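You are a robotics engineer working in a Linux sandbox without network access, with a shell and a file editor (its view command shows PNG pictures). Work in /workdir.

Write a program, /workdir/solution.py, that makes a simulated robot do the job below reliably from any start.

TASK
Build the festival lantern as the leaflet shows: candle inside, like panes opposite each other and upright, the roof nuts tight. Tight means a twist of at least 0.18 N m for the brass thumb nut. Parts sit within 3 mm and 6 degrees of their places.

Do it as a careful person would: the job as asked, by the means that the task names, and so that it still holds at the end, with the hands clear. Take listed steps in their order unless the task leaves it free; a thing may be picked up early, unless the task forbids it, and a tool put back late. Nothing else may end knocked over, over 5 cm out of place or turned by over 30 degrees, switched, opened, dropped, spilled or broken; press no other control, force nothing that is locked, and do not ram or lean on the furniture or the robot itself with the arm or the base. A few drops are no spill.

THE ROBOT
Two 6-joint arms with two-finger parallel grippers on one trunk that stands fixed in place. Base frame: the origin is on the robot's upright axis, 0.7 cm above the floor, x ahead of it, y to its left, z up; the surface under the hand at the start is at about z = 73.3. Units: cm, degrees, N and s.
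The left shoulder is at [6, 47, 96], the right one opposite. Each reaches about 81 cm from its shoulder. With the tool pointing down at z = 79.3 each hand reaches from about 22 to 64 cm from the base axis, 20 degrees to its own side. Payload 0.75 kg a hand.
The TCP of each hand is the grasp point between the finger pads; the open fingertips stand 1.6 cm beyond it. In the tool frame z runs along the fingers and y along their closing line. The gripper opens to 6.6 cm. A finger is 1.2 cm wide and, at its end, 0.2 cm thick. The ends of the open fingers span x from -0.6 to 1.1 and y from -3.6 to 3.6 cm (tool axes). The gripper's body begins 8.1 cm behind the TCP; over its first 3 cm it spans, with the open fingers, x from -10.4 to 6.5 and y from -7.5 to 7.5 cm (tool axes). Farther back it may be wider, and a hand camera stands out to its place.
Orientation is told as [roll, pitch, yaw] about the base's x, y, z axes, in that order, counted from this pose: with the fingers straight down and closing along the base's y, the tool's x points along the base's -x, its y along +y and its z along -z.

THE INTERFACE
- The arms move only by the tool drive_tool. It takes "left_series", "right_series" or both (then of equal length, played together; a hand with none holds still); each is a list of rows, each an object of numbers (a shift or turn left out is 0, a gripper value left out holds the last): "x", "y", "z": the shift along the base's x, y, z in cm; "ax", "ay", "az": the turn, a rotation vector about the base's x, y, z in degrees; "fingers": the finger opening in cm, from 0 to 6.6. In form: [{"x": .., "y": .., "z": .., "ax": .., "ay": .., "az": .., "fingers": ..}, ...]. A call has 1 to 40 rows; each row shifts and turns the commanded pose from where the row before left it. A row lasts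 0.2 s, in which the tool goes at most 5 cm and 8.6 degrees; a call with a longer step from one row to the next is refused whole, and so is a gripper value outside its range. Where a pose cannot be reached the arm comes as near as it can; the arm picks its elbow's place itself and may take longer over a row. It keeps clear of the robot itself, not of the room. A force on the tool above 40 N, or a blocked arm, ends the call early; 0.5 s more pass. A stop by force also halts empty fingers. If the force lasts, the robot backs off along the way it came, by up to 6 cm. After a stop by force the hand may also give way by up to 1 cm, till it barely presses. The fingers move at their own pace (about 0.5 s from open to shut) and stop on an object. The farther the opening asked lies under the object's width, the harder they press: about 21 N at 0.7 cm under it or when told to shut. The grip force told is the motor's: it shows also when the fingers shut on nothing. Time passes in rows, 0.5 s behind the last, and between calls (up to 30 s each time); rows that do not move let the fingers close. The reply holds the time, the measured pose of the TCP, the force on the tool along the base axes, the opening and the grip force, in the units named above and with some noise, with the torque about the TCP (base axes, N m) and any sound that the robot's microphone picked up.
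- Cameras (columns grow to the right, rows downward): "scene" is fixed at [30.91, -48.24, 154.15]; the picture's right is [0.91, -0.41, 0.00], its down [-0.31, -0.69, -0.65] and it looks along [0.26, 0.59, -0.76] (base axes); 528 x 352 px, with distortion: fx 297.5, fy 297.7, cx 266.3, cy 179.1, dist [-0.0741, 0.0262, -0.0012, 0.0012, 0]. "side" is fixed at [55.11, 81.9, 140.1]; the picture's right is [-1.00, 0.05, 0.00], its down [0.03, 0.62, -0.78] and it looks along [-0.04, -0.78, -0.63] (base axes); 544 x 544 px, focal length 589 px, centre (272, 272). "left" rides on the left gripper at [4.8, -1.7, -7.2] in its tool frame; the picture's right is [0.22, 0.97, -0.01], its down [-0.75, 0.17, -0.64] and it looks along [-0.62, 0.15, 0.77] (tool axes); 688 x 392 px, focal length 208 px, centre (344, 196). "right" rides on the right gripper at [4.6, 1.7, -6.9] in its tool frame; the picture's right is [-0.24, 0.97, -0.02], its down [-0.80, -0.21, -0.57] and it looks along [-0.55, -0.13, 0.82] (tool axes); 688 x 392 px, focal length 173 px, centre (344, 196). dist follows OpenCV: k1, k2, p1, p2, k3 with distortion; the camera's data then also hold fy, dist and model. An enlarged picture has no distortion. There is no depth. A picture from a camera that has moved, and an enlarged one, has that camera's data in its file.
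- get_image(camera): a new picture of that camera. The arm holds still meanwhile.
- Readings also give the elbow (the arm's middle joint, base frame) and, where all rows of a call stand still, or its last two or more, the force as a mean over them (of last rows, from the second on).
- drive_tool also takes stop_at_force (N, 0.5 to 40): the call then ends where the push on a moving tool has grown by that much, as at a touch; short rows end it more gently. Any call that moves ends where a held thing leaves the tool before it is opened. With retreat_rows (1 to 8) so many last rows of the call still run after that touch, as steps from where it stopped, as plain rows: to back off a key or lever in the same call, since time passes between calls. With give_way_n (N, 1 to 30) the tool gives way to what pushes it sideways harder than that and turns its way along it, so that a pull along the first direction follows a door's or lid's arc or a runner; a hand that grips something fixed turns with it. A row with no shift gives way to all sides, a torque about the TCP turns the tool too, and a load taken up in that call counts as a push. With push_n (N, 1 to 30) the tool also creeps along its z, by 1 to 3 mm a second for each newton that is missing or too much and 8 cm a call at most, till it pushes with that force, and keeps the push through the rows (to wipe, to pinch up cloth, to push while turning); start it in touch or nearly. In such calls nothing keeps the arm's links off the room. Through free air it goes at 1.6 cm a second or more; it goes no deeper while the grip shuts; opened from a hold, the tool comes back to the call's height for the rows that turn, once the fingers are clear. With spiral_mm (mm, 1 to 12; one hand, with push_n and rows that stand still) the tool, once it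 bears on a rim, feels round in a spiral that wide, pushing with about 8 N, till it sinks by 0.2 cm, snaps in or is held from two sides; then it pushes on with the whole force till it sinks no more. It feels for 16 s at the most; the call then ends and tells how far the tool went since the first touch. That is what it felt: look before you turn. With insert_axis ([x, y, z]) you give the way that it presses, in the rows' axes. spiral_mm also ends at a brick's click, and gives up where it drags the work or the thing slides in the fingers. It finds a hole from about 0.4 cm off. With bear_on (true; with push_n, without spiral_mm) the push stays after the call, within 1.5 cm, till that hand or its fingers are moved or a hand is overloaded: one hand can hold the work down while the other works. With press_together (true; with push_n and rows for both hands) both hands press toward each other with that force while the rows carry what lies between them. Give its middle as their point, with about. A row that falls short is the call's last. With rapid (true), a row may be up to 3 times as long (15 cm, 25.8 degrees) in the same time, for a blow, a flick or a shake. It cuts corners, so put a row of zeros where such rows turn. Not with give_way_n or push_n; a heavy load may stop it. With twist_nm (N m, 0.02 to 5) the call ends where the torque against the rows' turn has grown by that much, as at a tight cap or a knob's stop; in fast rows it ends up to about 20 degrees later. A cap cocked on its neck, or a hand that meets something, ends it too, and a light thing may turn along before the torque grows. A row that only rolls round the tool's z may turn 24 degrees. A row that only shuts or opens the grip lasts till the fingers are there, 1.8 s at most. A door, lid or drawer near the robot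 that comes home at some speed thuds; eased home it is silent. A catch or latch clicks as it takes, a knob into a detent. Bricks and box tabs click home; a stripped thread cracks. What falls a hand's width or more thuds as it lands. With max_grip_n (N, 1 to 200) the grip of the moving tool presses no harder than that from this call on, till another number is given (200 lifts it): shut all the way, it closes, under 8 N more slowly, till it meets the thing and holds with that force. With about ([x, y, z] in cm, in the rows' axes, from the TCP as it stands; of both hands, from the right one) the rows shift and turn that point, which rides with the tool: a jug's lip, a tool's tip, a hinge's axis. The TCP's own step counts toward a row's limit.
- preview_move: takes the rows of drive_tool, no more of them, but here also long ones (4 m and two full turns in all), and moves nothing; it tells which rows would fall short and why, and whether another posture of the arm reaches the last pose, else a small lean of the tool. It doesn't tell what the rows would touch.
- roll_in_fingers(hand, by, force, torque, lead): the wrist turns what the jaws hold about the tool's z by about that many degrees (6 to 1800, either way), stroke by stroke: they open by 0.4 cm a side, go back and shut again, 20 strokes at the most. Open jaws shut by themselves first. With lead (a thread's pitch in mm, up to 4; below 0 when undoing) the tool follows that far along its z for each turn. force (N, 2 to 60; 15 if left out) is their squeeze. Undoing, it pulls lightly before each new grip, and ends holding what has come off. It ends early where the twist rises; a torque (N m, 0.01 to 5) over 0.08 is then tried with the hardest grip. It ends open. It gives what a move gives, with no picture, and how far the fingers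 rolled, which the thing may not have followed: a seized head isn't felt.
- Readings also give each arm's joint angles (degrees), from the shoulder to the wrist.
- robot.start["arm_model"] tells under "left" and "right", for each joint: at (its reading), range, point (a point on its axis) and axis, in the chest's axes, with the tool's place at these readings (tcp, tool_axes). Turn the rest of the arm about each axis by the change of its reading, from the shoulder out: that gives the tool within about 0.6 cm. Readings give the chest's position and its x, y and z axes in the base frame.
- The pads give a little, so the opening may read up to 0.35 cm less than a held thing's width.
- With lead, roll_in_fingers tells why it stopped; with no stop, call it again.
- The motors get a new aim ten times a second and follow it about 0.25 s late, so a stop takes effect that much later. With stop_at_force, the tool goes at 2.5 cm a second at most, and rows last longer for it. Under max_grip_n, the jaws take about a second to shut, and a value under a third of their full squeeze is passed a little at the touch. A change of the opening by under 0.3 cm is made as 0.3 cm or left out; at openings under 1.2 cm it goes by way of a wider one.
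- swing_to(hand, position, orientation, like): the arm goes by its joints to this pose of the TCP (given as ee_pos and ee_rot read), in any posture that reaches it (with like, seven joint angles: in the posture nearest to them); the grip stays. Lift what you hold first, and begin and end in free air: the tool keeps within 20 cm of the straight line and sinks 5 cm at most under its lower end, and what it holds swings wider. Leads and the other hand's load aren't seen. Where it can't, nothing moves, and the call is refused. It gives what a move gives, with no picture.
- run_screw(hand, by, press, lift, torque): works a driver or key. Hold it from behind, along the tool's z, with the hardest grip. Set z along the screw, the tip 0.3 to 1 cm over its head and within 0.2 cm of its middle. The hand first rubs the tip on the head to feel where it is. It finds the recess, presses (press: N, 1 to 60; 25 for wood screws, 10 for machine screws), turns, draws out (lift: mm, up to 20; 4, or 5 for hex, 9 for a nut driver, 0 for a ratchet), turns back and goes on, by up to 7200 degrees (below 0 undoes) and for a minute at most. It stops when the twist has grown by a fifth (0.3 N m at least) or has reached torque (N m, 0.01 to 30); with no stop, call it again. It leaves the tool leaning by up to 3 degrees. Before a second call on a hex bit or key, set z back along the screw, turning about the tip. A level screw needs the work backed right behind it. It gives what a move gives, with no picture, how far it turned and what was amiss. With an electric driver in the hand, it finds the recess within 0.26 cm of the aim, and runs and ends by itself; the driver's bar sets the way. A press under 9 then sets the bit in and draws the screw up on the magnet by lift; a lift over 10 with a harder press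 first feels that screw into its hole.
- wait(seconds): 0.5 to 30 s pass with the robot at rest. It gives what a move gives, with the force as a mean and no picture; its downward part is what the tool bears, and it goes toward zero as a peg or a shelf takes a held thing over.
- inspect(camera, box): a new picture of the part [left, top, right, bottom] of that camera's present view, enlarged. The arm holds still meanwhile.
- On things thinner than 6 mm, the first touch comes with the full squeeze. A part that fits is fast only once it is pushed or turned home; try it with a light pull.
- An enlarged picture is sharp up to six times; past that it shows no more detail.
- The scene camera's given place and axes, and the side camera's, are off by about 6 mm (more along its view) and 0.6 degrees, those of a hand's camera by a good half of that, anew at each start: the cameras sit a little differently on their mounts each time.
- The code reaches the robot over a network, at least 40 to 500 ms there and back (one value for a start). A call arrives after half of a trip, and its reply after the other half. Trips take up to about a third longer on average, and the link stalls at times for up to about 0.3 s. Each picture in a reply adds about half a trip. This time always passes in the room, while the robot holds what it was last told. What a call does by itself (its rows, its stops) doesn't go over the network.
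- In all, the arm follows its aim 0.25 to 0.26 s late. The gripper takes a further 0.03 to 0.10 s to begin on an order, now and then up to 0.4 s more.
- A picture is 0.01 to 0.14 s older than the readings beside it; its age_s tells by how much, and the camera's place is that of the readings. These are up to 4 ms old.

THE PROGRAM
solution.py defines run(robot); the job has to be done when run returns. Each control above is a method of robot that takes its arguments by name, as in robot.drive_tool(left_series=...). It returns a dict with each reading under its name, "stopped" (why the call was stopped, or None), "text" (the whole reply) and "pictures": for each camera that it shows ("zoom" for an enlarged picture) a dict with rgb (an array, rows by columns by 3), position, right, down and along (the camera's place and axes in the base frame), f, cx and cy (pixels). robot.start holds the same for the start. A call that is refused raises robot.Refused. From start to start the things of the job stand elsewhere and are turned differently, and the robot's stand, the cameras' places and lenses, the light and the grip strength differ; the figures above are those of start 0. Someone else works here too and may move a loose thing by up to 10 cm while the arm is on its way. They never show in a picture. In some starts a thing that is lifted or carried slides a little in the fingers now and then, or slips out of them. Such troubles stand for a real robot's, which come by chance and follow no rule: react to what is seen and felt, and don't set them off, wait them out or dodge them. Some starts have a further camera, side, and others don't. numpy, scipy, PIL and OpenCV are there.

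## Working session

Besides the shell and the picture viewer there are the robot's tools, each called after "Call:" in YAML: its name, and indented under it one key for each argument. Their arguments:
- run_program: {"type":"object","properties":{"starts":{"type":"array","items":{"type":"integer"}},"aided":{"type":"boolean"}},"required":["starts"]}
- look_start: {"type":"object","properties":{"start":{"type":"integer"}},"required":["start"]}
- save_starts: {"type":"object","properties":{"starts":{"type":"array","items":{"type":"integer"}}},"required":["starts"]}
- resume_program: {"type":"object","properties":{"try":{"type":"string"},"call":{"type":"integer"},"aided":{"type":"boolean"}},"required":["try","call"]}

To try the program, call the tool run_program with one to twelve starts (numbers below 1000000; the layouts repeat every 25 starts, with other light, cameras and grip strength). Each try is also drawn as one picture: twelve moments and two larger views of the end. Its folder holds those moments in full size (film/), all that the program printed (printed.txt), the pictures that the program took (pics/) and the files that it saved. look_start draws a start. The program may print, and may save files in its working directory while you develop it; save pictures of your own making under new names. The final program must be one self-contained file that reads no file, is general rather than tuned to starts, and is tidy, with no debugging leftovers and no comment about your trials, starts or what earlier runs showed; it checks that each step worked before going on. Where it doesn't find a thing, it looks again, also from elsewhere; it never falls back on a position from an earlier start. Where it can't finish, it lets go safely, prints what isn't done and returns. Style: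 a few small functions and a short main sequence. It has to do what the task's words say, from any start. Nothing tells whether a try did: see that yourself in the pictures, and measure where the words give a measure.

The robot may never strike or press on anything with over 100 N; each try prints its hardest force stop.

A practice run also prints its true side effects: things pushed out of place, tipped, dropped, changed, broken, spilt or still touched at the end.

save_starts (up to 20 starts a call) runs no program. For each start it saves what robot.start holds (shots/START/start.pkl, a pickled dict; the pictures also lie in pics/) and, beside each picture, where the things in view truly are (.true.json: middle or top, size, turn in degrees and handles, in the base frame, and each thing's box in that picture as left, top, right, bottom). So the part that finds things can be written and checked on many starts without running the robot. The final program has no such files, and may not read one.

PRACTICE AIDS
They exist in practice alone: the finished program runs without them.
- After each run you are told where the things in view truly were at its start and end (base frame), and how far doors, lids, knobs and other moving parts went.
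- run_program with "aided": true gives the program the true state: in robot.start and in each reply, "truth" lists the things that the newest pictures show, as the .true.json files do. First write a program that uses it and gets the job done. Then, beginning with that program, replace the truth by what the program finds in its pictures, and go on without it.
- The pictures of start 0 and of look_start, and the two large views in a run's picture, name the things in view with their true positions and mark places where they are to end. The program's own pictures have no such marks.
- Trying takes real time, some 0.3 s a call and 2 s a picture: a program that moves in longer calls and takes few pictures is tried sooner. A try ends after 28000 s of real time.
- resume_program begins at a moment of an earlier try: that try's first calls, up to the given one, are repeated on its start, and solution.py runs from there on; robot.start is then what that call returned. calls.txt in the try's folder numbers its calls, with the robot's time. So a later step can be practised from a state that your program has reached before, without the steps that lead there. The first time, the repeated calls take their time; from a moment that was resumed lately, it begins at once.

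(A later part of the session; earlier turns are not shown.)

Call:
run_program:
  starts: [103,109,110,112,113,114,115,116,117,118,119,124]

```text
start 103: the program ran to its end; ended at 3286 s after 1484 calls; force stops 0; side effects: none; picture: runs/064_start103/film.png
truly, at the start (base frame, cm): lantern base middle [62.3, 12.4, 81.9], turned -50.0 degrees; grooved post middle [48.2, 40.6, 81.1], turned -100.0 degrees; grooved post middle [55.7, 43.0, 81.1], turned -82.0 degrees; grooved post middle [60.2, 41.2, 81.1], turned -176.0 degrees; grooved post middle [64.4, 40.5, 81.1], turned -75.0 degrees; red lantern pane middle [47.8, 31.7, 81.1], turned -94.0 degrees; yellow lantern pane middle [58.9, 30.9, 81.1], turned -94.0 degrees; red lantern pane middle [53.3, 31.3, 81.1], turned -94.0 degrees; yellow lantern pane middle [64.4, 30.5, 81.1], turned -94.0 degrees; battery candle middle [67.1, -27.3, 78.3], turned 102.0 degrees; lantern roof middle [65.9, -16.1, 77.7], turned -73.0 degrees; brass thumb nut middle [39.4, 5.6, 75.7], turned 49.0 degrees; brass thumb nut middle [45.1, -13.4, 75.7], turned 113.0 degrees; brass thumb nut middle [52.0, -12.1, 75.7], turned 71.0 degrees; brass thumb nut middle [52.3, -27.2, 75.7], turned 131.0 degrees; small socket wheel middle [33.8, 83.0, 76.5], turned -37.0 degrees
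truly, at the end (base frame, cm): lantern base middle [29.1, 3.6, 81.9], turned -49.0 degrees; grooved post middle [29.6, 10.7, 82.2], turned -140.0 degrees; grooved post middle [21.9, 4.2, 82.2], turned -139.0 degrees; grooved post middle [36.3, 3.1, 82.2], turned 130.0 degrees; grooved post middle [28.5, -3.6, 82.2], turned -139.0 degrees; red lantern pane middle [32.3, -0.3, 82.2], turned -139.0 degrees; yellow lantern pane middle [25.2, 0.3, 82.2], turned -50.0 degrees; red lantern pane middle [25.7, 7.4, 82.2], turned -140.0 degrees; yellow lantern pane middle [32.9, 6.9, 82.2], turned -50.0 degrees; battery candle middle [29.0, 3.6, 80.3], turned 126.0 degrees; lantern roof middle [29.2, 3.6, 90.3], turned -49.0 degrees; brass thumb nut middle [29.6, 10.8, 89.0], turned 28.0 degrees; brass thumb nut middle [36.3, 3.0, 89.0], turned -28.0 degrees; brass thumb nut middle [21.9, 4.1, 89.0], turned 86.0 degrees; brass thumb nut middle [28.5, -3.6, 89.0], turned 163.0 degrees; white melon seed dish middle [42.2, -37.0, 76.7], turned -41.0 degrees

start 109: the program ran to its end; ended at 3109 s after 1300 calls; force stops 0; side effects: none; picture: runs/064_start109/film.png
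truly, at the start (base frame, cm): lantern base middle [57.9, 3.8, 82.3], turned -87.0 degrees; grooved post middle [49.6, 46.5, 81.4], turned 117.0 degrees; grooved post middle [51.6, 43.1, 81.4], turned -61.0 degrees; grooved post middle [57.1, 39.4, 81.4], turned -12.0 degrees; grooved post middle [62.7, 40.6, 81.4], turned -128.0 degrees; red lantern pane middle [40.7, 35.8, 81.4], turned -118.0 degrees; yellow lantern pane middle [51.8, 29.8, 81.4], turned -118.0 degrees; red lantern pane middle [46.2, 32.8, 81.4], turned -118.0 degrees; yellow lantern pane middle [57.4, 26.8, 81.4], turned -118.0 degrees; battery candle middle [60.9, -29.5, 78.1], turned 69.0 degrees; lantern roof middle [66.6, -14.6, 77.5], turned -93.0 degrees; brass thumb nut middle [41.4, -5.3, 75.3], turned 80.0 degrees; brass thumb nut middle [45.1, -13.7, 75.3], turned 116.0 degrees; brass thumb nut middle [46.0, -18.7, 75.3], turned 91.0 degrees; brass thumb nut middle [49.5, -27.6, 75.3], turned 84.0 degrees; pine parts board middle [51.5, 35.4, 75.9], turned -118.0 degrees
truly, at the end (base frame, cm): lantern base middle [28.5, 5.8, 82.3], turned -46.0 degrees; grooved post middle [28.4, -2.4, 82.7], turned 44.0 degrees; grooved post middle [20.3, 5.9, 82.7], turned -46.0 degrees; grooved post middle [36.7, 5.6, 82.7], turned -46.0 degrees; grooved post middle [28.6, 14.0, 82.7], turned -136.0 degrees; red lantern pane middle [32.6, 1.6, 82.6], turned 44.0 degrees; yellow lantern pane middle [32.6, 9.7, 82.6], turned 134.0 degrees; red lantern pane middle [24.4, 9.8, 82.6], turned 44.0 degrees; yellow lantern pane middle [24.3, 1.8, 82.6], turned 134.0 degrees; battery candle middle [28.5, 5.9, 80.5], turned -72.0 degrees; lantern roof middle [28.5, 5.7, 91.9], turned -46.0 degrees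; brass thumb nut middle [28.4, -2.4, 90.3], turned -4.0 degrees; brass thumb nut middle [20.3, 5.9, 90.3], turned 123.0 degrees; brass thumb nut middle [36.7, 5.7, 90.3], turned 98.0 degrees; brass thumb nut middle [28.6, 14.0, 90.3], turned -62.0 degrees; white melon seed dish middle [49.6, -44.1, 76.0], turned 13.0 degrees
Mishap: the candle is not where it was.

start 110: the program ran to its end; ended at 2976 s after 1414 calls; force stops 0; side effects: none; picture: runs/064_start110/film.png
truly, at the start (base frame, cm): lantern base middle [61.1, 14.1, 81.0], turned -92.0 degrees; grooved post middle [39.4, 46.7, 80.1], turned 36.0 degrees; grooved post middle [46.6, 48.7, 80.1], turned 117.0 degrees; grooved post middle [51.8, 46.9, 80.1], turned -8.0 degrees; grooved post middle [58.4, 44.5, 80.1], turned 126.0 degrees; red lantern pane middle [46.1, 33.7, 80.0], turned -93.0 degrees; yellow lantern pane middle [52.3, 33.3, 80.0], turned -93.0 degrees; red lantern pane middle [58.6, 33.0, 80.0], turned -93.0 degrees; yellow lantern pane middle [39.9, 34.1, 80.0], turned -93.0 degrees; battery candle middle [52.7, -23.1, 76.9], turned 118.0 degrees; lantern roof middle [64.4, -11.3, 76.2], turned -80.0 degrees; brass thumb nut middle [49.2, 10.1, 74.0], turned 81.0 degrees; brass thumb nut middle [45.6, -10.1, 74.0], turned 115.0 degrees; brass thumb nut middle [48.2, -13.9, 74.0], turned 139.0 degrees; brass thumb nut middle [43.3, -17.1, 74.0], turned 72.0 degrees; pine parts board middle [49.7, 38.2, 74.6], turned -93.0 degrees
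truly, at the end (base frame, cm): lantern base middle [28.7, 3.8, 81.0], turned -114.0 degrees; grooved post middle [25.9, 11.4, 81.3], turned -23.0 degrees; grooved post middle [36.3, 6.7, 81.3], turned 64.0 degrees; grooved post middle [31.6, -3.8, 81.3], turned 155.0 degrees; grooved post middle [21.2, 0.9, 81.3], turned 65.0 degrees; red lantern pane middle [31.1, 9.0, 81.3], turned -24.0 degrees; yellow lantern pane middle [23.6, 6.1, 81.3], turned -114.0 degrees; red lantern pane middle [26.5, -1.5, 81.3], turned -24.0 degrees; yellow lantern pane middle [33.9, 1.4, 81.3], turned -113.0 degrees; battery candle middle [28.8, 3.9, 79.2], turned 154.0 degrees; lantern roof middle [28.8, 3.9, 90.4], turned -24.0 degrees; brass thumb nut middle [36.3, 6.7, 88.9], turned -177.0 degrees; brass thumb nut middle [21.2, 0.9, 88.9], turned 143.0 degrees; brass thumb nut middle [25.9, 11.4, 88.9], turned 122.0 degrees; brass thumb nut middle [31.6, -3.8, 88.9], turned 95.0 degrees; pine parts board middle [49.7, 38.2, 74.6], turned -93.0 degrees
Mishap: the nut is not where it was.

start 112: the program ran to its end; ended at 3425 s after 1627 calls; force stops 0; side effects: none; picture: runs/064_start112/film.png
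truly, at the start (base frame, cm): lantern base middle [56.2, 2.3, 81.1], turned -91.0 degrees; grooved post middle [44.8, 34.6, 80.3], turned -92.0 degrees; grooved post middle [50.5, 34.4, 80.3], turned -92.0 degrees; grooved post middle [56.3, 34.2, 80.3], turned -92.0 degrees; grooved post middle [62.0, 34.0, 80.3], turned -92.0 degrees; red lantern pane middle [44.6, 22.4, 80.3], turned -92.0 degrees; yellow lantern pane middle [56.1, 22.0, 80.3], turned -92.0 degrees; red lantern pane middle [50.3, 22.2, 80.3], turned -92.0 degrees; yellow lantern pane middle [61.8, 21.8, 80.3], turned -92.0 degrees; battery candle middle [54.8, -37.0, 77.3], turned 88.0 degrees; lantern roof middle [67.2, -23.4, 76.7], turned -90.0 degrees; brass thumb nut middle [39.5, -1.4, 74.7], turned 127.0 degrees; brass thumb nut middle [52.4, -12.9, 74.7], turned 80.0 degrees; brass thumb nut middle [45.6, -18.1, 74.7], turned 106.0 degrees; brass thumb nut middle [44.7, -23.0, 74.7], turned 98.0 degrees; small socket wheel middle [33.7, 65.3, 75.6], turned -33.0 degrees
truly, at the end (base frame, cm): lantern base middle [29.5, 4.6, 81.1], turned -66.0 degrees; grooved post middle [26.9, -2.3, 81.5], turned -156.0 degrees; grooved post middle [36.5, 2.0, 81.5], turned -156.0 degrees; grooved post middle [32.2, 11.6, 81.5], turned -156.0 degrees; grooved post middle [22.6, 7.3, 81.5], turned -156.0 degrees; red lantern pane middle [27.3, 9.4, 81.4], turned 25.0 degrees; yellow lantern pane middle [24.7, 2.4, 81.4], turned -66.0 degrees; red lantern pane middle [31.7, -0.1, 81.4], turned -155.0 degrees; yellow lantern pane middle [34.3, 6.9, 81.4], turned 114.0 degrees; battery candle middle [29.5, 4.7, 79.4], turned 99.0 degrees; lantern roof middle [29.5, 4.7, 89.8], turned -66.0 degrees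; brass thumb nut middle [32.2, 11.6, 88.4], turned -23.0 degrees; brass thumb nut middle [36.5, 2.0, 88.4], turned -164.0 degrees; brass thumb nut middle [22.6, 7.3, 88.4], turned 136.0 degrees; brass thumb nut middle [26.9, -2.3, 88.4], turned 136.0 degrees; white melon seed dish middle [48.9, -44.1, 75.8], turned -19.0 degrees
Mishap: the right arm was stopped: stopped in row 6 (right hand): the held thing left the tool; the commanded pose is now the measured one.

start 113: the program ran to its end; ended at 2806 s after 1255 calls; force stops 0; side effects: none; picture: runs/064_start113/film.png
truly, at the start (base frame, cm): lantern base middle [59.5, 8.8, 80.6], turned -72.0 degrees; grooved post middle [45.2, 40.7, 79.8], turned 85.0 degrees; grooved post middle [49.7, 42.6, 79.8], turned 98.0 degrees; grooved post middle [53.3, 38.8, 79.8], turned -119.0 degrees; grooved post middle [60.9, 38.0, 79.8], turned -90.0 degrees; red lantern pane middle [42.0, 30.8, 79.8], turned -105.0 degrees; yellow lantern pane middle [52.8, 28.0, 79.8], turned -105.0 degrees; red lantern pane middle [47.4, 29.4, 79.8], turned -105.0 degrees; yellow lantern pane middle [58.2, 26.6, 79.8], turned -105.0 degrees; battery candle middle [51.0, -19.7, 77.0], turned 78.0 degrees; lantern roof middle [61.8, -7.9, 76.4], turned -77.0 degrees; brass thumb nut middle [42.2, 5.6, 74.4], turned 109.0 degrees; brass thumb nut middle [51.1, -11.9, 74.4], turned 76.0 degrees; brass thumb nut middle [41.5, -8.0, 74.4], turned 69.0 degrees; brass thumb nut middle [56.2, -28.0, 74.4], turned 77.0 degrees; pine parts board middle [51.0, 32.8, 75.0], turned -105.0 degrees
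truly, at the end (base frame, cm): lantern base middle [30.9, 4.0, 80.6], turned -33.0 degrees; grooved post middle [29.4, 11.1, 80.9], turned 57.0 degrees; grooved post middle [32.5, -3.1, 80.9], turned 57.0 degrees; grooved post middle [23.9, 2.5, 80.9], turned -124.0 degrees; grooved post middle [38.0, 5.5, 80.9], turned -123.0 degrees; red lantern pane middle [26.6, 6.7, 80.9], turned -123.0 degrees; yellow lantern pane middle [33.7, 8.3, 80.9], turned -33.0 degrees; red lantern pane middle [35.2, 1.2, 80.9], turned -123.0 degrees; yellow lantern pane middle [28.1, -0.3, 80.9], turned -33.0 degrees; battery candle middle [30.9, 4.1, 79.0], turned 105.0 degrees; lantern roof middle [31.0, 4.1, 89.0], turned -33.0 degrees; brass thumb nut middle [38.0, 5.5, 87.7], turned 19.0 degrees; brass thumb nut middle [23.9, 2.5, 87.7], turned 36.0 degrees; brass thumb nut middle [32.5, -3.0, 87.7], turned 16.0 degrees; brass thumb nut middle [29.4, 11.1, 87.7], turned 98.0 degrees; yellow walnut dish middle [50.5, -53.9, 75.4], turned -158.0 degrees

start 114: the program ran to its end; ended at 3349 s after 1585 calls; force stops 0; side effects: none; picture: runs/064_start114/film.png
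truly, at the start (base frame, cm): lantern base middle [58.0, 10.0, 82.6], turned -73.0 degrees; grooved post middle [45.4, 40.9, 81.7], turned -80.0 degrees; grooved post middle [52.0, 43.4, 81.7], turned -7.0 degrees; grooved post middle [60.1, 41.3, 81.7], turned 179.0 degrees; grooved post middle [65.9, 41.0, 81.7], turned 140.0 degrees; red lantern pane middle [48.2, 28.6, 81.6], turned -85.0 degrees; yellow lantern pane middle [61.0, 29.7, 81.6], turned -85.0 degrees; red lantern pane middle [54.6, 29.1, 81.6], turned -85.0 degrees; yellow lantern pane middle [67.4, 30.2, 81.6], turned -85.0 degrees; battery candle middle [73.1, -25.3, 78.4], turned 125.0 degrees; lantern roof middle [63.9, -10.3, 77.7], turned -81.0 degrees; brass thumb nut middle [46.0, -4.0, 75.4], turned 143.0 degrees; brass thumb nut middle [52.1, -13.0, 75.4], turned 71.0 degrees; brass thumb nut middle [48.6, -20.1, 75.4], turned 80.0 degrees; brass thumb nut middle [55.6, -24.9, 75.4], turned 91.0 degrees; small socket wheel middle [26.2, 79.2, 76.1], turned -80.0 degrees
truly, at the end (base frame, cm): lantern base middle [30.0, 6.1, 82.6], turned -42.0 degrees; grooved post middle [21.7, 5.7, 83.0], turned -133.0 degrees; grooved post middle [29.6, 14.4, 83.0], turned -42.0 degrees; grooved post middle [38.4, 6.5, 83.0], turned 137.0 degrees; grooved post middle [30.5, -2.3, 83.0], turned 138.0 degrees; red lantern pane middle [34.5, 2.1, 82.9], turned -132.0 degrees; yellow lantern pane middle [26.1, 1.7, 82.9], turned -42.0 degrees; red lantern pane middle [25.6, 10.0, 82.9], turned -132.0 degrees; yellow lantern pane middle [34.1, 10.5, 82.9], turned 138.0 degrees; battery candle middle [30.1, 6.2, 80.7], turned -6.0 degrees; lantern roof middle [30.0, 6.0, 92.4], turned -42.0 degrees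; brass thumb nut middle [38.4, 6.5, 90.8], turned 18.0 degrees; brass thumb nut middle [30.4, -2.3, 90.8], turned 3.0 degrees; brass thumb nut middle [29.6, 14.4, 90.8], turned -169.0 degrees; brass thumb nut middle [21.7, 5.7, 90.8], turned 53.0 degrees; white melon seed dish middle [50.6, -41.1, 76.2], turned 28.0 degrees

start 115: the program ran to its end; ended at 646 s after 310 calls; force stops 1, the hardest at 51 N; side effects: none; picture: runs/064_start115/film.png
truly, at the start (base frame, cm): lantern base middle [55.6, -12.4, 80.6], turned -123.0 degrees; grooved post middle [40.6, 26.7, 79.8], turned 173.0 degrees; grooved post middle [45.8, 28.0, 79.8], turned -14.0 degrees; grooved post middle [51.9, 26.7, 79.8], turned -107.0 degrees; grooved post middle [58.7, 23.0, 79.8], turned 63.0 degrees; red lantern pane middle [40.4, 15.8, 79.7], turned -97.0 degrees; yellow lantern pane middle [46.1, 15.1, 79.7], turned -97.0 degrees; red lantern pane middle [51.7, 14.4, 79.7], turned -97.0 degrees; yellow lantern pane middle [57.4, 13.7, 79.7], turned -97.0 degrees; battery candle middle [59.0, -50.5, 76.8], turned 101.0 degrees; lantern roof middle [57.8, -36.1, 76.2], turned -89.0 degrees; brass thumb nut middle [38.0, -22.7, 74.2], turned 117.0 degrees; brass thumb nut middle [38.0, -28.7, 74.2], turned 86.0 degrees; brass thumb nut middle [31.7, -38.4, 74.2], turned 52.0 degrees; brass thumb nut middle [45.4, -47.2, 74.2], turned 115.0 degrees; pine parts board middle [49.6, 19.0, 74.7], turned -97.0 degrees
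truly, at the end (base frame, cm): lantern base middle [55.6, -12.4, 80.6], turned -123.0 degrees; grooved post middle [40.6, 26.7, 79.8], turned 173.0 degrees; grooved post middle [45.8, 28.0, 79.8], turned -14.0 degrees; grooved post middle [51.9, 26.7, 79.8], turned -107.0 degrees; grooved post middle [58.7, 23.0, 79.8], turned 63.0 degrees; red lantern pane middle [40.4, 15.8, 79.7], turned -97.0 degrees; yellow lantern pane middle [46.1, 15.1, 79.7], turned -97.0 degrees; red lantern pane middle [51.7, 14.4, 79.7], turned -97.0 degrees; yellow lantern pane middle [57.4, 13.7, 79.7], turned -97.0 degrees; battery candle middle [59.0, -50.5, 76.8], turned 101.0 degrees; lantern roof middle [57.8, -36.1, 76.2], turned -89.0 degrees; brass thumb nut middle [38.1, -22.7, 74.2], turned 121.0 degrees; brass thumb nut middle [38.0, -28.7, 74.2], turned 86.0 degrees; brass thumb nut middle [31.7, -38.4, 74.2], turned 52.0 degrees; brass thumb nut middle [45.4, -47.2, 74.2], turned 115.0 degrees; small socket wheel middle [30.6, 59.4, 75.0], turned -114.0 degrees
Mishap: the right arm was stopped: stopped in row 1 (right hand): the force on the tool passed its limit at 51 N (the readings are from after the stop); the commanded pose is now the measured one.
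Mishap: the nut is not where it was.
Mishap: the nut is not where it was.
Mishap: the nut is not where it was.
Mishap: the nut is not where it was.
Mishap: the nut is not where it was.
Not built in: candle, post, post, post, post, red pane, red pane, yellow pane, yellow pane, roof, nut, nut, nut, nut

start 116: the program ran to its end; ended at 2686 s after 1204 calls; force stops 0; side effects: none; picture: runs/064_start116/film.png
truly, at the start (base frame, cm): lantern base middle [54.7, 10.6, 82.0], turned -76.0 degrees; grooved post middle [50.8, 44.5, 81.2], turned -70.0 degrees; grooved post middle [55.3, 46.1, 81.2], turned 96.0 degrees; grooved post middle [60.8, 44.2, 81.2], turned -170.0 degrees; grooved post middle [66.4, 47.3, 81.2], turned 171.0 degrees; red lantern pane middle [66.1, 33.4, 81.1], turned -93.0 degrees; yellow lantern pane middle [60.3, 33.6, 81.1], turned -93.0 degrees; red lantern pane middle [54.5, 33.9, 81.1], turned -93.0 degrees; yellow lantern pane middle [48.8, 34.2, 81.1], turned -93.0 degrees; battery candle middle [60.0, -27.8, 78.2], turned 91.0 degrees; lantern roof middle [63.8, -13.5, 77.6], turned -102.0 degrees; brass thumb nut middle [46.9, -11.8, 75.6], turned 62.0 degrees; brass thumb nut middle [46.9, -17.0, 75.6], turned 90.0 degrees; brass thumb nut middle [36.0, -17.5, 75.6], turned 74.0 degrees; brass thumb nut middle [49.8, -20.8, 75.6], turned 76.0 degrees; small socket wheel middle [23.5, 76.8, 76.4], turned -85.0 degrees
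truly, at the end (base frame, cm): lantern base middle [29.6, 4.2, 82.0], turned -38.0 degrees; grooved post middle [22.2, 3.3, 82.3], turned -131.0 degrees; grooved post middle [37.0, 5.0, 82.3], turned 51.0 degrees; grooved post middle [28.7, 11.6, 82.3], turned 142.0 degrees; grooved post middle [30.5, -3.3, 82.3], turned 142.0 degrees; red lantern pane middle [33.7, 0.8, 82.3], turned -128.0 degrees; yellow lantern pane middle [26.3, -0.1, 82.3], turned -38.0 degrees; red lantern pane middle [25.5, 7.4, 82.3], turned -128.0 degrees; yellow lantern pane middle [32.9, 8.3, 82.3], turned -38.0 degrees; battery candle middle [29.6, 4.3, 80.3], turned 128.0 degrees; lantern roof middle [29.7, 4.3, 90.8], turned -38.0 degrees; brass thumb nut middle [37.1, 5.1, 89.3], turned 81.0 degrees; brass thumb nut middle [28.7, 11.6, 89.3], turned 92.0 degrees; brass thumb nut middle [30.5, -3.3, 89.3], turned 90.0 degrees; brass thumb nut middle [22.2, 3.3, 89.3], turned 134.0 degrees; white melon seed dish middle [47.7, -42.5, 76.6], turned 40.0 degrees
Mishap: the nut is not where it was.

start 117: the program ran to its end; ended at 5432 s after 2935 calls; force stops 0; side effects: none; picture: runs/064_start117/film.png
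truly, at the start (base frame, cm): lantern base middle [54.6, -0.3, 81.1], turned -101.0 degrees; grooved post middle [51.2, 33.8, 80.2], turned -10.0 degrees; grooved post middle [55.4, 36.3, 80.2], turned -40.0 degrees; grooved post middle [62.4, 33.6, 80.2], turned 97.0 degrees; grooved post middle [70.2, 35.1, 80.2], turned -120.0 degrees; red lantern pane middle [49.8, 22.4, 80.1], turned -98.0 degrees; yellow lantern pane middle [60.0, 20.5, 80.1], turned -85.0 degrees; red lantern pane middle [56.1, 21.5, 80.1], turned -98.0 degrees; yellow lantern pane middle [68.7, 19.8, 80.1], turned -98.0 degrees; battery candle middle [55.3, -39.1, 76.9], turned 66.0 degrees; lantern roof middle [62.6, -24.2, 76.2], turned -88.0 degrees; brass thumb nut middle [39.5, -7.9, 74.0], turned 132.0 degrees; brass thumb nut middle [51.4, -20.7, 74.0], turned 108.0 degrees; brass thumb nut middle [44.8, -23.5, 74.0], turned 107.0 degrees; brass thumb nut middle [48.9, -40.9, 74.0], turned 43.0 degrees; small socket wheel middle [35.9, 67.0, 74.8], turned -130.0 degrees
truly, at the end (base frame, cm): lantern base middle [28.8, 6.4, 81.1], turned -79.0 degrees; grooved post middle [35.7, 1.8, 81.5], turned -79.0 degrees; grooved post middle [22.0, 11.0, 81.5], turned -79.0 degrees; grooved post middle [33.4, 13.3, 81.5], turned 13.0 degrees; grooved post middle [24.2, -0.5, 81.5], turned -169.0 degrees; red lantern pane middle [27.7, 12.2, 81.4], turned 11.0 degrees; yellow lantern pane middle [23.1, 5.4, 81.4], turned 101.0 degrees; red lantern pane middle [30.0, 0.7, 81.4], turned 11.0 degrees; yellow lantern pane middle [34.6, 7.6, 81.4], turned 101.0 degrees; battery candle middle [27.0, 6.9, 78.3], turned 90.0 degrees; lantern roof middle [28.9, 6.4, 90.7], turned -79.0 degrees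; brass thumb nut middle [22.9, -2.8, 89.3], turned 120.0 degrees; brass thumb nut middle [35.7, 1.8, 89.2], turned -66.0 degrees; brass thumb nut middle [22.0, 11.0, 89.2], turned 159.0 degrees; brass thumb nut middle [33.4, 13.3, 89.2], turned 65.0 degrees; white melon seed dish middle [47.9, -55.0, 74.8], turned -2.0 degrees
Mishap: the right arm was stopped: stopped in row 11 (right hand): the held thing left the tool; the commanded pose is now the measured one.
Mishap: the nut does not go in.
Mishap: the nut does not go in.
Mishap: the nut does not go in.
Mishap: the nut does not go in.
Mishap: the nut is not where it was.
Mishap: no nut is to be seen.
Not built in: nut

start 118: the program ran to its end; ended at 3524 s after 1779 calls; force stops 0; side effects: none; picture: runs/064_start118/film.png
truly, at the start (base frame, cm): lantern base middle [51.6, 5.2, 82.0], turned -56.0 degrees; grooved post middle [47.3, 38.2, 81.2], turned -57.0 degrees; grooved post middle [52.5, 36.6, 81.2], turned -114.0 degrees; grooved post middle [59.4, 39.6, 81.2], turned -28.0 degrees; grooved post middle [63.0, 37.7, 81.2], turned 167.0 degrees; red lantern pane middle [49.5, 25.4, 81.1], turned -88.0 degrees; yellow lantern pane middle [60.9, 25.9, 81.1], turned -88.0 degrees; red lantern pane middle [55.2, 25.6, 81.1], turned -88.0 degrees; yellow lantern pane middle [66.6, 26.1, 81.1], turned -88.0 degrees; battery candle middle [72.6, -30.9, 78.2], turned 76.0 degrees; lantern roof middle [62.1, -16.9, 77.6], turned -100.0 degrees; brass thumb nut middle [45.1, -10.3, 75.6], turned 69.0 degrees; brass thumb nut middle [49.5, -13.1, 75.6], turned 107.0 degrees; brass thumb nut middle [43.5, -26.4, 75.6], turned 67.0 degrees; brass thumb nut middle [45.5,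 -30.2, 75.6], turned 96.0 degrees; pine parts board middle [57.6, 30.0, 76.2], turned -88.0 degrees
truly, at the end (base frame, cm): lantern base middle [29.6, 3.7, 82.0], turned -49.0 degrees; grooved post middle [29.1, -3.7, 82.3], turned -139.0 degrees; grooved post middle [30.2, 11.1, 82.3], turned -139.0 degrees; grooved post middle [22.2, 4.2, 82.3], turned -48.0 degrees; grooved post middle [37.0, 3.1, 82.3], turned 130.0 degrees; red lantern pane middle [26.2, 7.6, 82.3], turned -139.0 degrees; yellow lantern pane middle [25.6, 0.3, 82.3], turned -49.0 degrees; red lantern pane middle [32.9, -0.3, 82.3], turned -139.0 degrees; yellow lantern pane middle [33.6, 7.0, 82.3], turned 131.0 degrees; battery candle middle [29.6, 3.8, 80.3], turned -33.0 degrees; lantern roof middle [29.7, 3.7, 90.6], turned -49.0 degrees; brass thumb nut middle [22.2, 4.2, 89.2], turned 176.0 degrees; brass thumb nut middle [37.0, 3.1, 89.2], turned -122.0 degrees; brass thumb nut middle [29.0, -3.7, 89.2], turned -170.0 degrees; brass thumb nut middle [30.1, 11.1, 89.2], turned 30.0 degrees; white melon seed dish middle [43.9, -41.5, 76.5], turned -50.0 degrees
Mishap: the candle is not where it was.

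start 119: the program ran to its end; ended at 3410 s after 1669 calls; force stops 0; side effects: none; picture: runs/064_start119/film.png
truly, at the start (base frame, cm): lantern base middle [61.6, 8.9, 80.2], turned -89.0 degrees; grooved post middle [46.8, 38.2, 79.4], turned -127.0 degrees; grooved post middle [50.4, 42.6, 79.4], turned 47.0 degrees; grooved post middle [56.8, 40.5, 79.4], turned -85.0 degrees; grooved post middle [63.2, 45.6, 79.4], turned -79.0 degrees; red lantern pane middle [49.5, 28.5, 79.4], turned -78.0 degrees; yellow lantern pane middle [60.6, 30.9, 79.4], turned -78.0 degrees; red lantern pane middle [55.1, 29.7, 79.4], turned -78.0 degrees; yellow lantern pane middle [66.1, 32.1, 79.4], turned -78.0 degrees; battery candle middle [63.2, -29.6, 76.5], turned 132.0 degrees; lantern roof middle [69.2, -13.5, 75.9], turned -67.0 degrees; brass thumb nut middle [39.8, 3.1, 74.0], turned 106.0 degrees; brass thumb nut middle [49.8, -12.2, 74.0], turned 49.0 degrees; brass thumb nut middle [38.8, -9.8, 74.0], turned 97.0 degrees; brass thumb nut middle [48.7, -26.2, 74.0], turned 124.0 degrees; pine parts board middle [56.7, 34.4, 74.5], turned -78.0 degrees
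truly, at the end (base frame, cm): lantern base middle [30.3, 4.3, 80.2], turned -40.0 degrees; grooved post middle [23.0, 3.6, 80.6], turned -132.0 degrees; grooved post middle [30.9, -3.1, 80.6], turned 50.0 degrees; grooved post middle [37.6, 4.9, 80.6], turned -130.0 degrees; grooved post middle [29.7, 11.5, 80.6], turned -130.0 degrees; red lantern pane middle [26.3, 7.5, 80.5], turned -130.0 degrees; yellow lantern pane middle [27.0, 0.2, 80.5], turned -40.0 degrees; red lantern pane middle [34.2, 0.8, 80.5], turned -130.0 degrees; yellow lantern pane middle [33.6, 8.2, 80.5], turned 140.0 degrees; battery candle middle [30.3, 4.2, 78.6], turned -103.0 degrees; lantern roof middle [30.3, 4.2, 88.8], turned -40.0 degrees; brass thumb nut middle [37.6, 4.9, 87.4], turned 77.0 degrees; brass thumb nut middle [30.9, -3.0, 87.4], turned -17.0 degrees; brass thumb nut middle [23.0, 3.6, 87.4], turned 88.0 degrees; brass thumb nut middle [29.6, 11.5, 87.4], turned 144.0 degrees; white melon seed dish middle [54.9, -37.4, 75.0], turned -34.0 degrees
Mishap: the left arm was stopped: stopped in row 6 (left hand): the held thing left the tool; the commanded pose is now the measured one.
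Mishap: the right arm was stopped: stopped in row 9 (right hand): the held thing left the tool; the commanded pose is now the measured one.
Mishap: a nut had tipped and was stood up again.

start 124: the program ran to its end; ended at 5630 s after 2420 calls; force stops 0; side effects: none; picture: runs/064_start124/film.png
truly, at the start (base frame, cm): lantern base middle [57.9, -2.3, 80.5], turned -67.0 degrees; grooved post middle [50.2, 36.6, 79.7], turned 169.0 degrees; grooved post middle [56.0, 31.3, 79.7], turned 170.0 degrees; grooved post middle [59.9, 30.2, 79.7], turned -155.0 degrees; grooved post middle [67.9, 30.7, 79.7], turned 144.0 degrees; red lantern pane middle [47.3, 22.7, 79.7], turned -107.0 degrees; yellow lantern pane middle [58.3, 19.4, 79.7], turned -107.0 degrees; red lantern pane middle [51.4, 22.8, 79.7], turned -117.0 degrees; yellow lantern pane middle [63.8, 17.7, 79.7], turned -107.0 degrees; battery candle middle [44.0, -43.4, 76.7], turned 77.0 degrees; lantern roof middle [60.3, -25.0, 76.1], turned -102.0 degrees; brass thumb nut middle [41.7, -11.1, 74.1], turned 78.0 degrees; brass thumb nut middle [48.9, -20.2, 74.1], turned 114.0 degrees; brass thumb nut middle [40.9, -25.6, 74.1], turned 102.0 degrees; brass thumb nut middle [45.2, -31.5, 74.1], turned 90.0 degrees; small socket wheel middle [34.3, 69.1, 74.9], turned -32.0 degrees
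truly, at the end (base frame, cm): lantern base middle [30.2, 3.0, 80.5], turned -67.0 degrees; grooved post middle [37.1, 0.2, 80.8], turned 112.0 degrees; grooved post middle [33.0, 10.0, 80.8], turned 113.0 degrees; grooved post middle [23.3, 5.8, 80.8], turned -157.0 degrees; grooved post middle [27.3, -3.9, 80.8], turned 114.0 degrees; red lantern pane middle [32.1, -1.8, 80.8], turned -157.0 degrees; yellow lantern pane middle [25.3, 1.0, 80.8], turned -68.0 degrees; red lantern pane middle [28.1, 7.9, 80.8], turned -157.0 degrees; yellow lantern pane middle [34.9, 5.2, 80.8], turned -67.0 degrees; battery candle middle [30.1, 3.1, 78.8], turned 101.0 degrees; lantern roof middle [30.1, 3.1, 89.2], turned -67.0 degrees; brass thumb nut middle [37.1, 0.2, 87.8], turned 170.0 degrees; brass thumb nut middle [23.2, 5.8, 87.8], turned -98.0 degrees; brass thumb nut middle [27.3, -3.9, 87.8], turned -148.0 degrees; brass thumb nut middle [33.0, 9.9, 87.8], turned 47.0 degrees; white melon seed dish middle [44.8, -50.7, 75.1], turned -2.0 degrees
Mishap: the nut is not where it was.
Mishap: the left arm was stopped: stopped in row 1 (left hand): the held thing left the tool; the commanded pose is now the measured one.
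Mishap: no hand can take the nut there.
Mishap: no hand can take the nut there.
Mishap: no hand can take the nut there.
Mishap: a nut had tipped and was stood up again.
```

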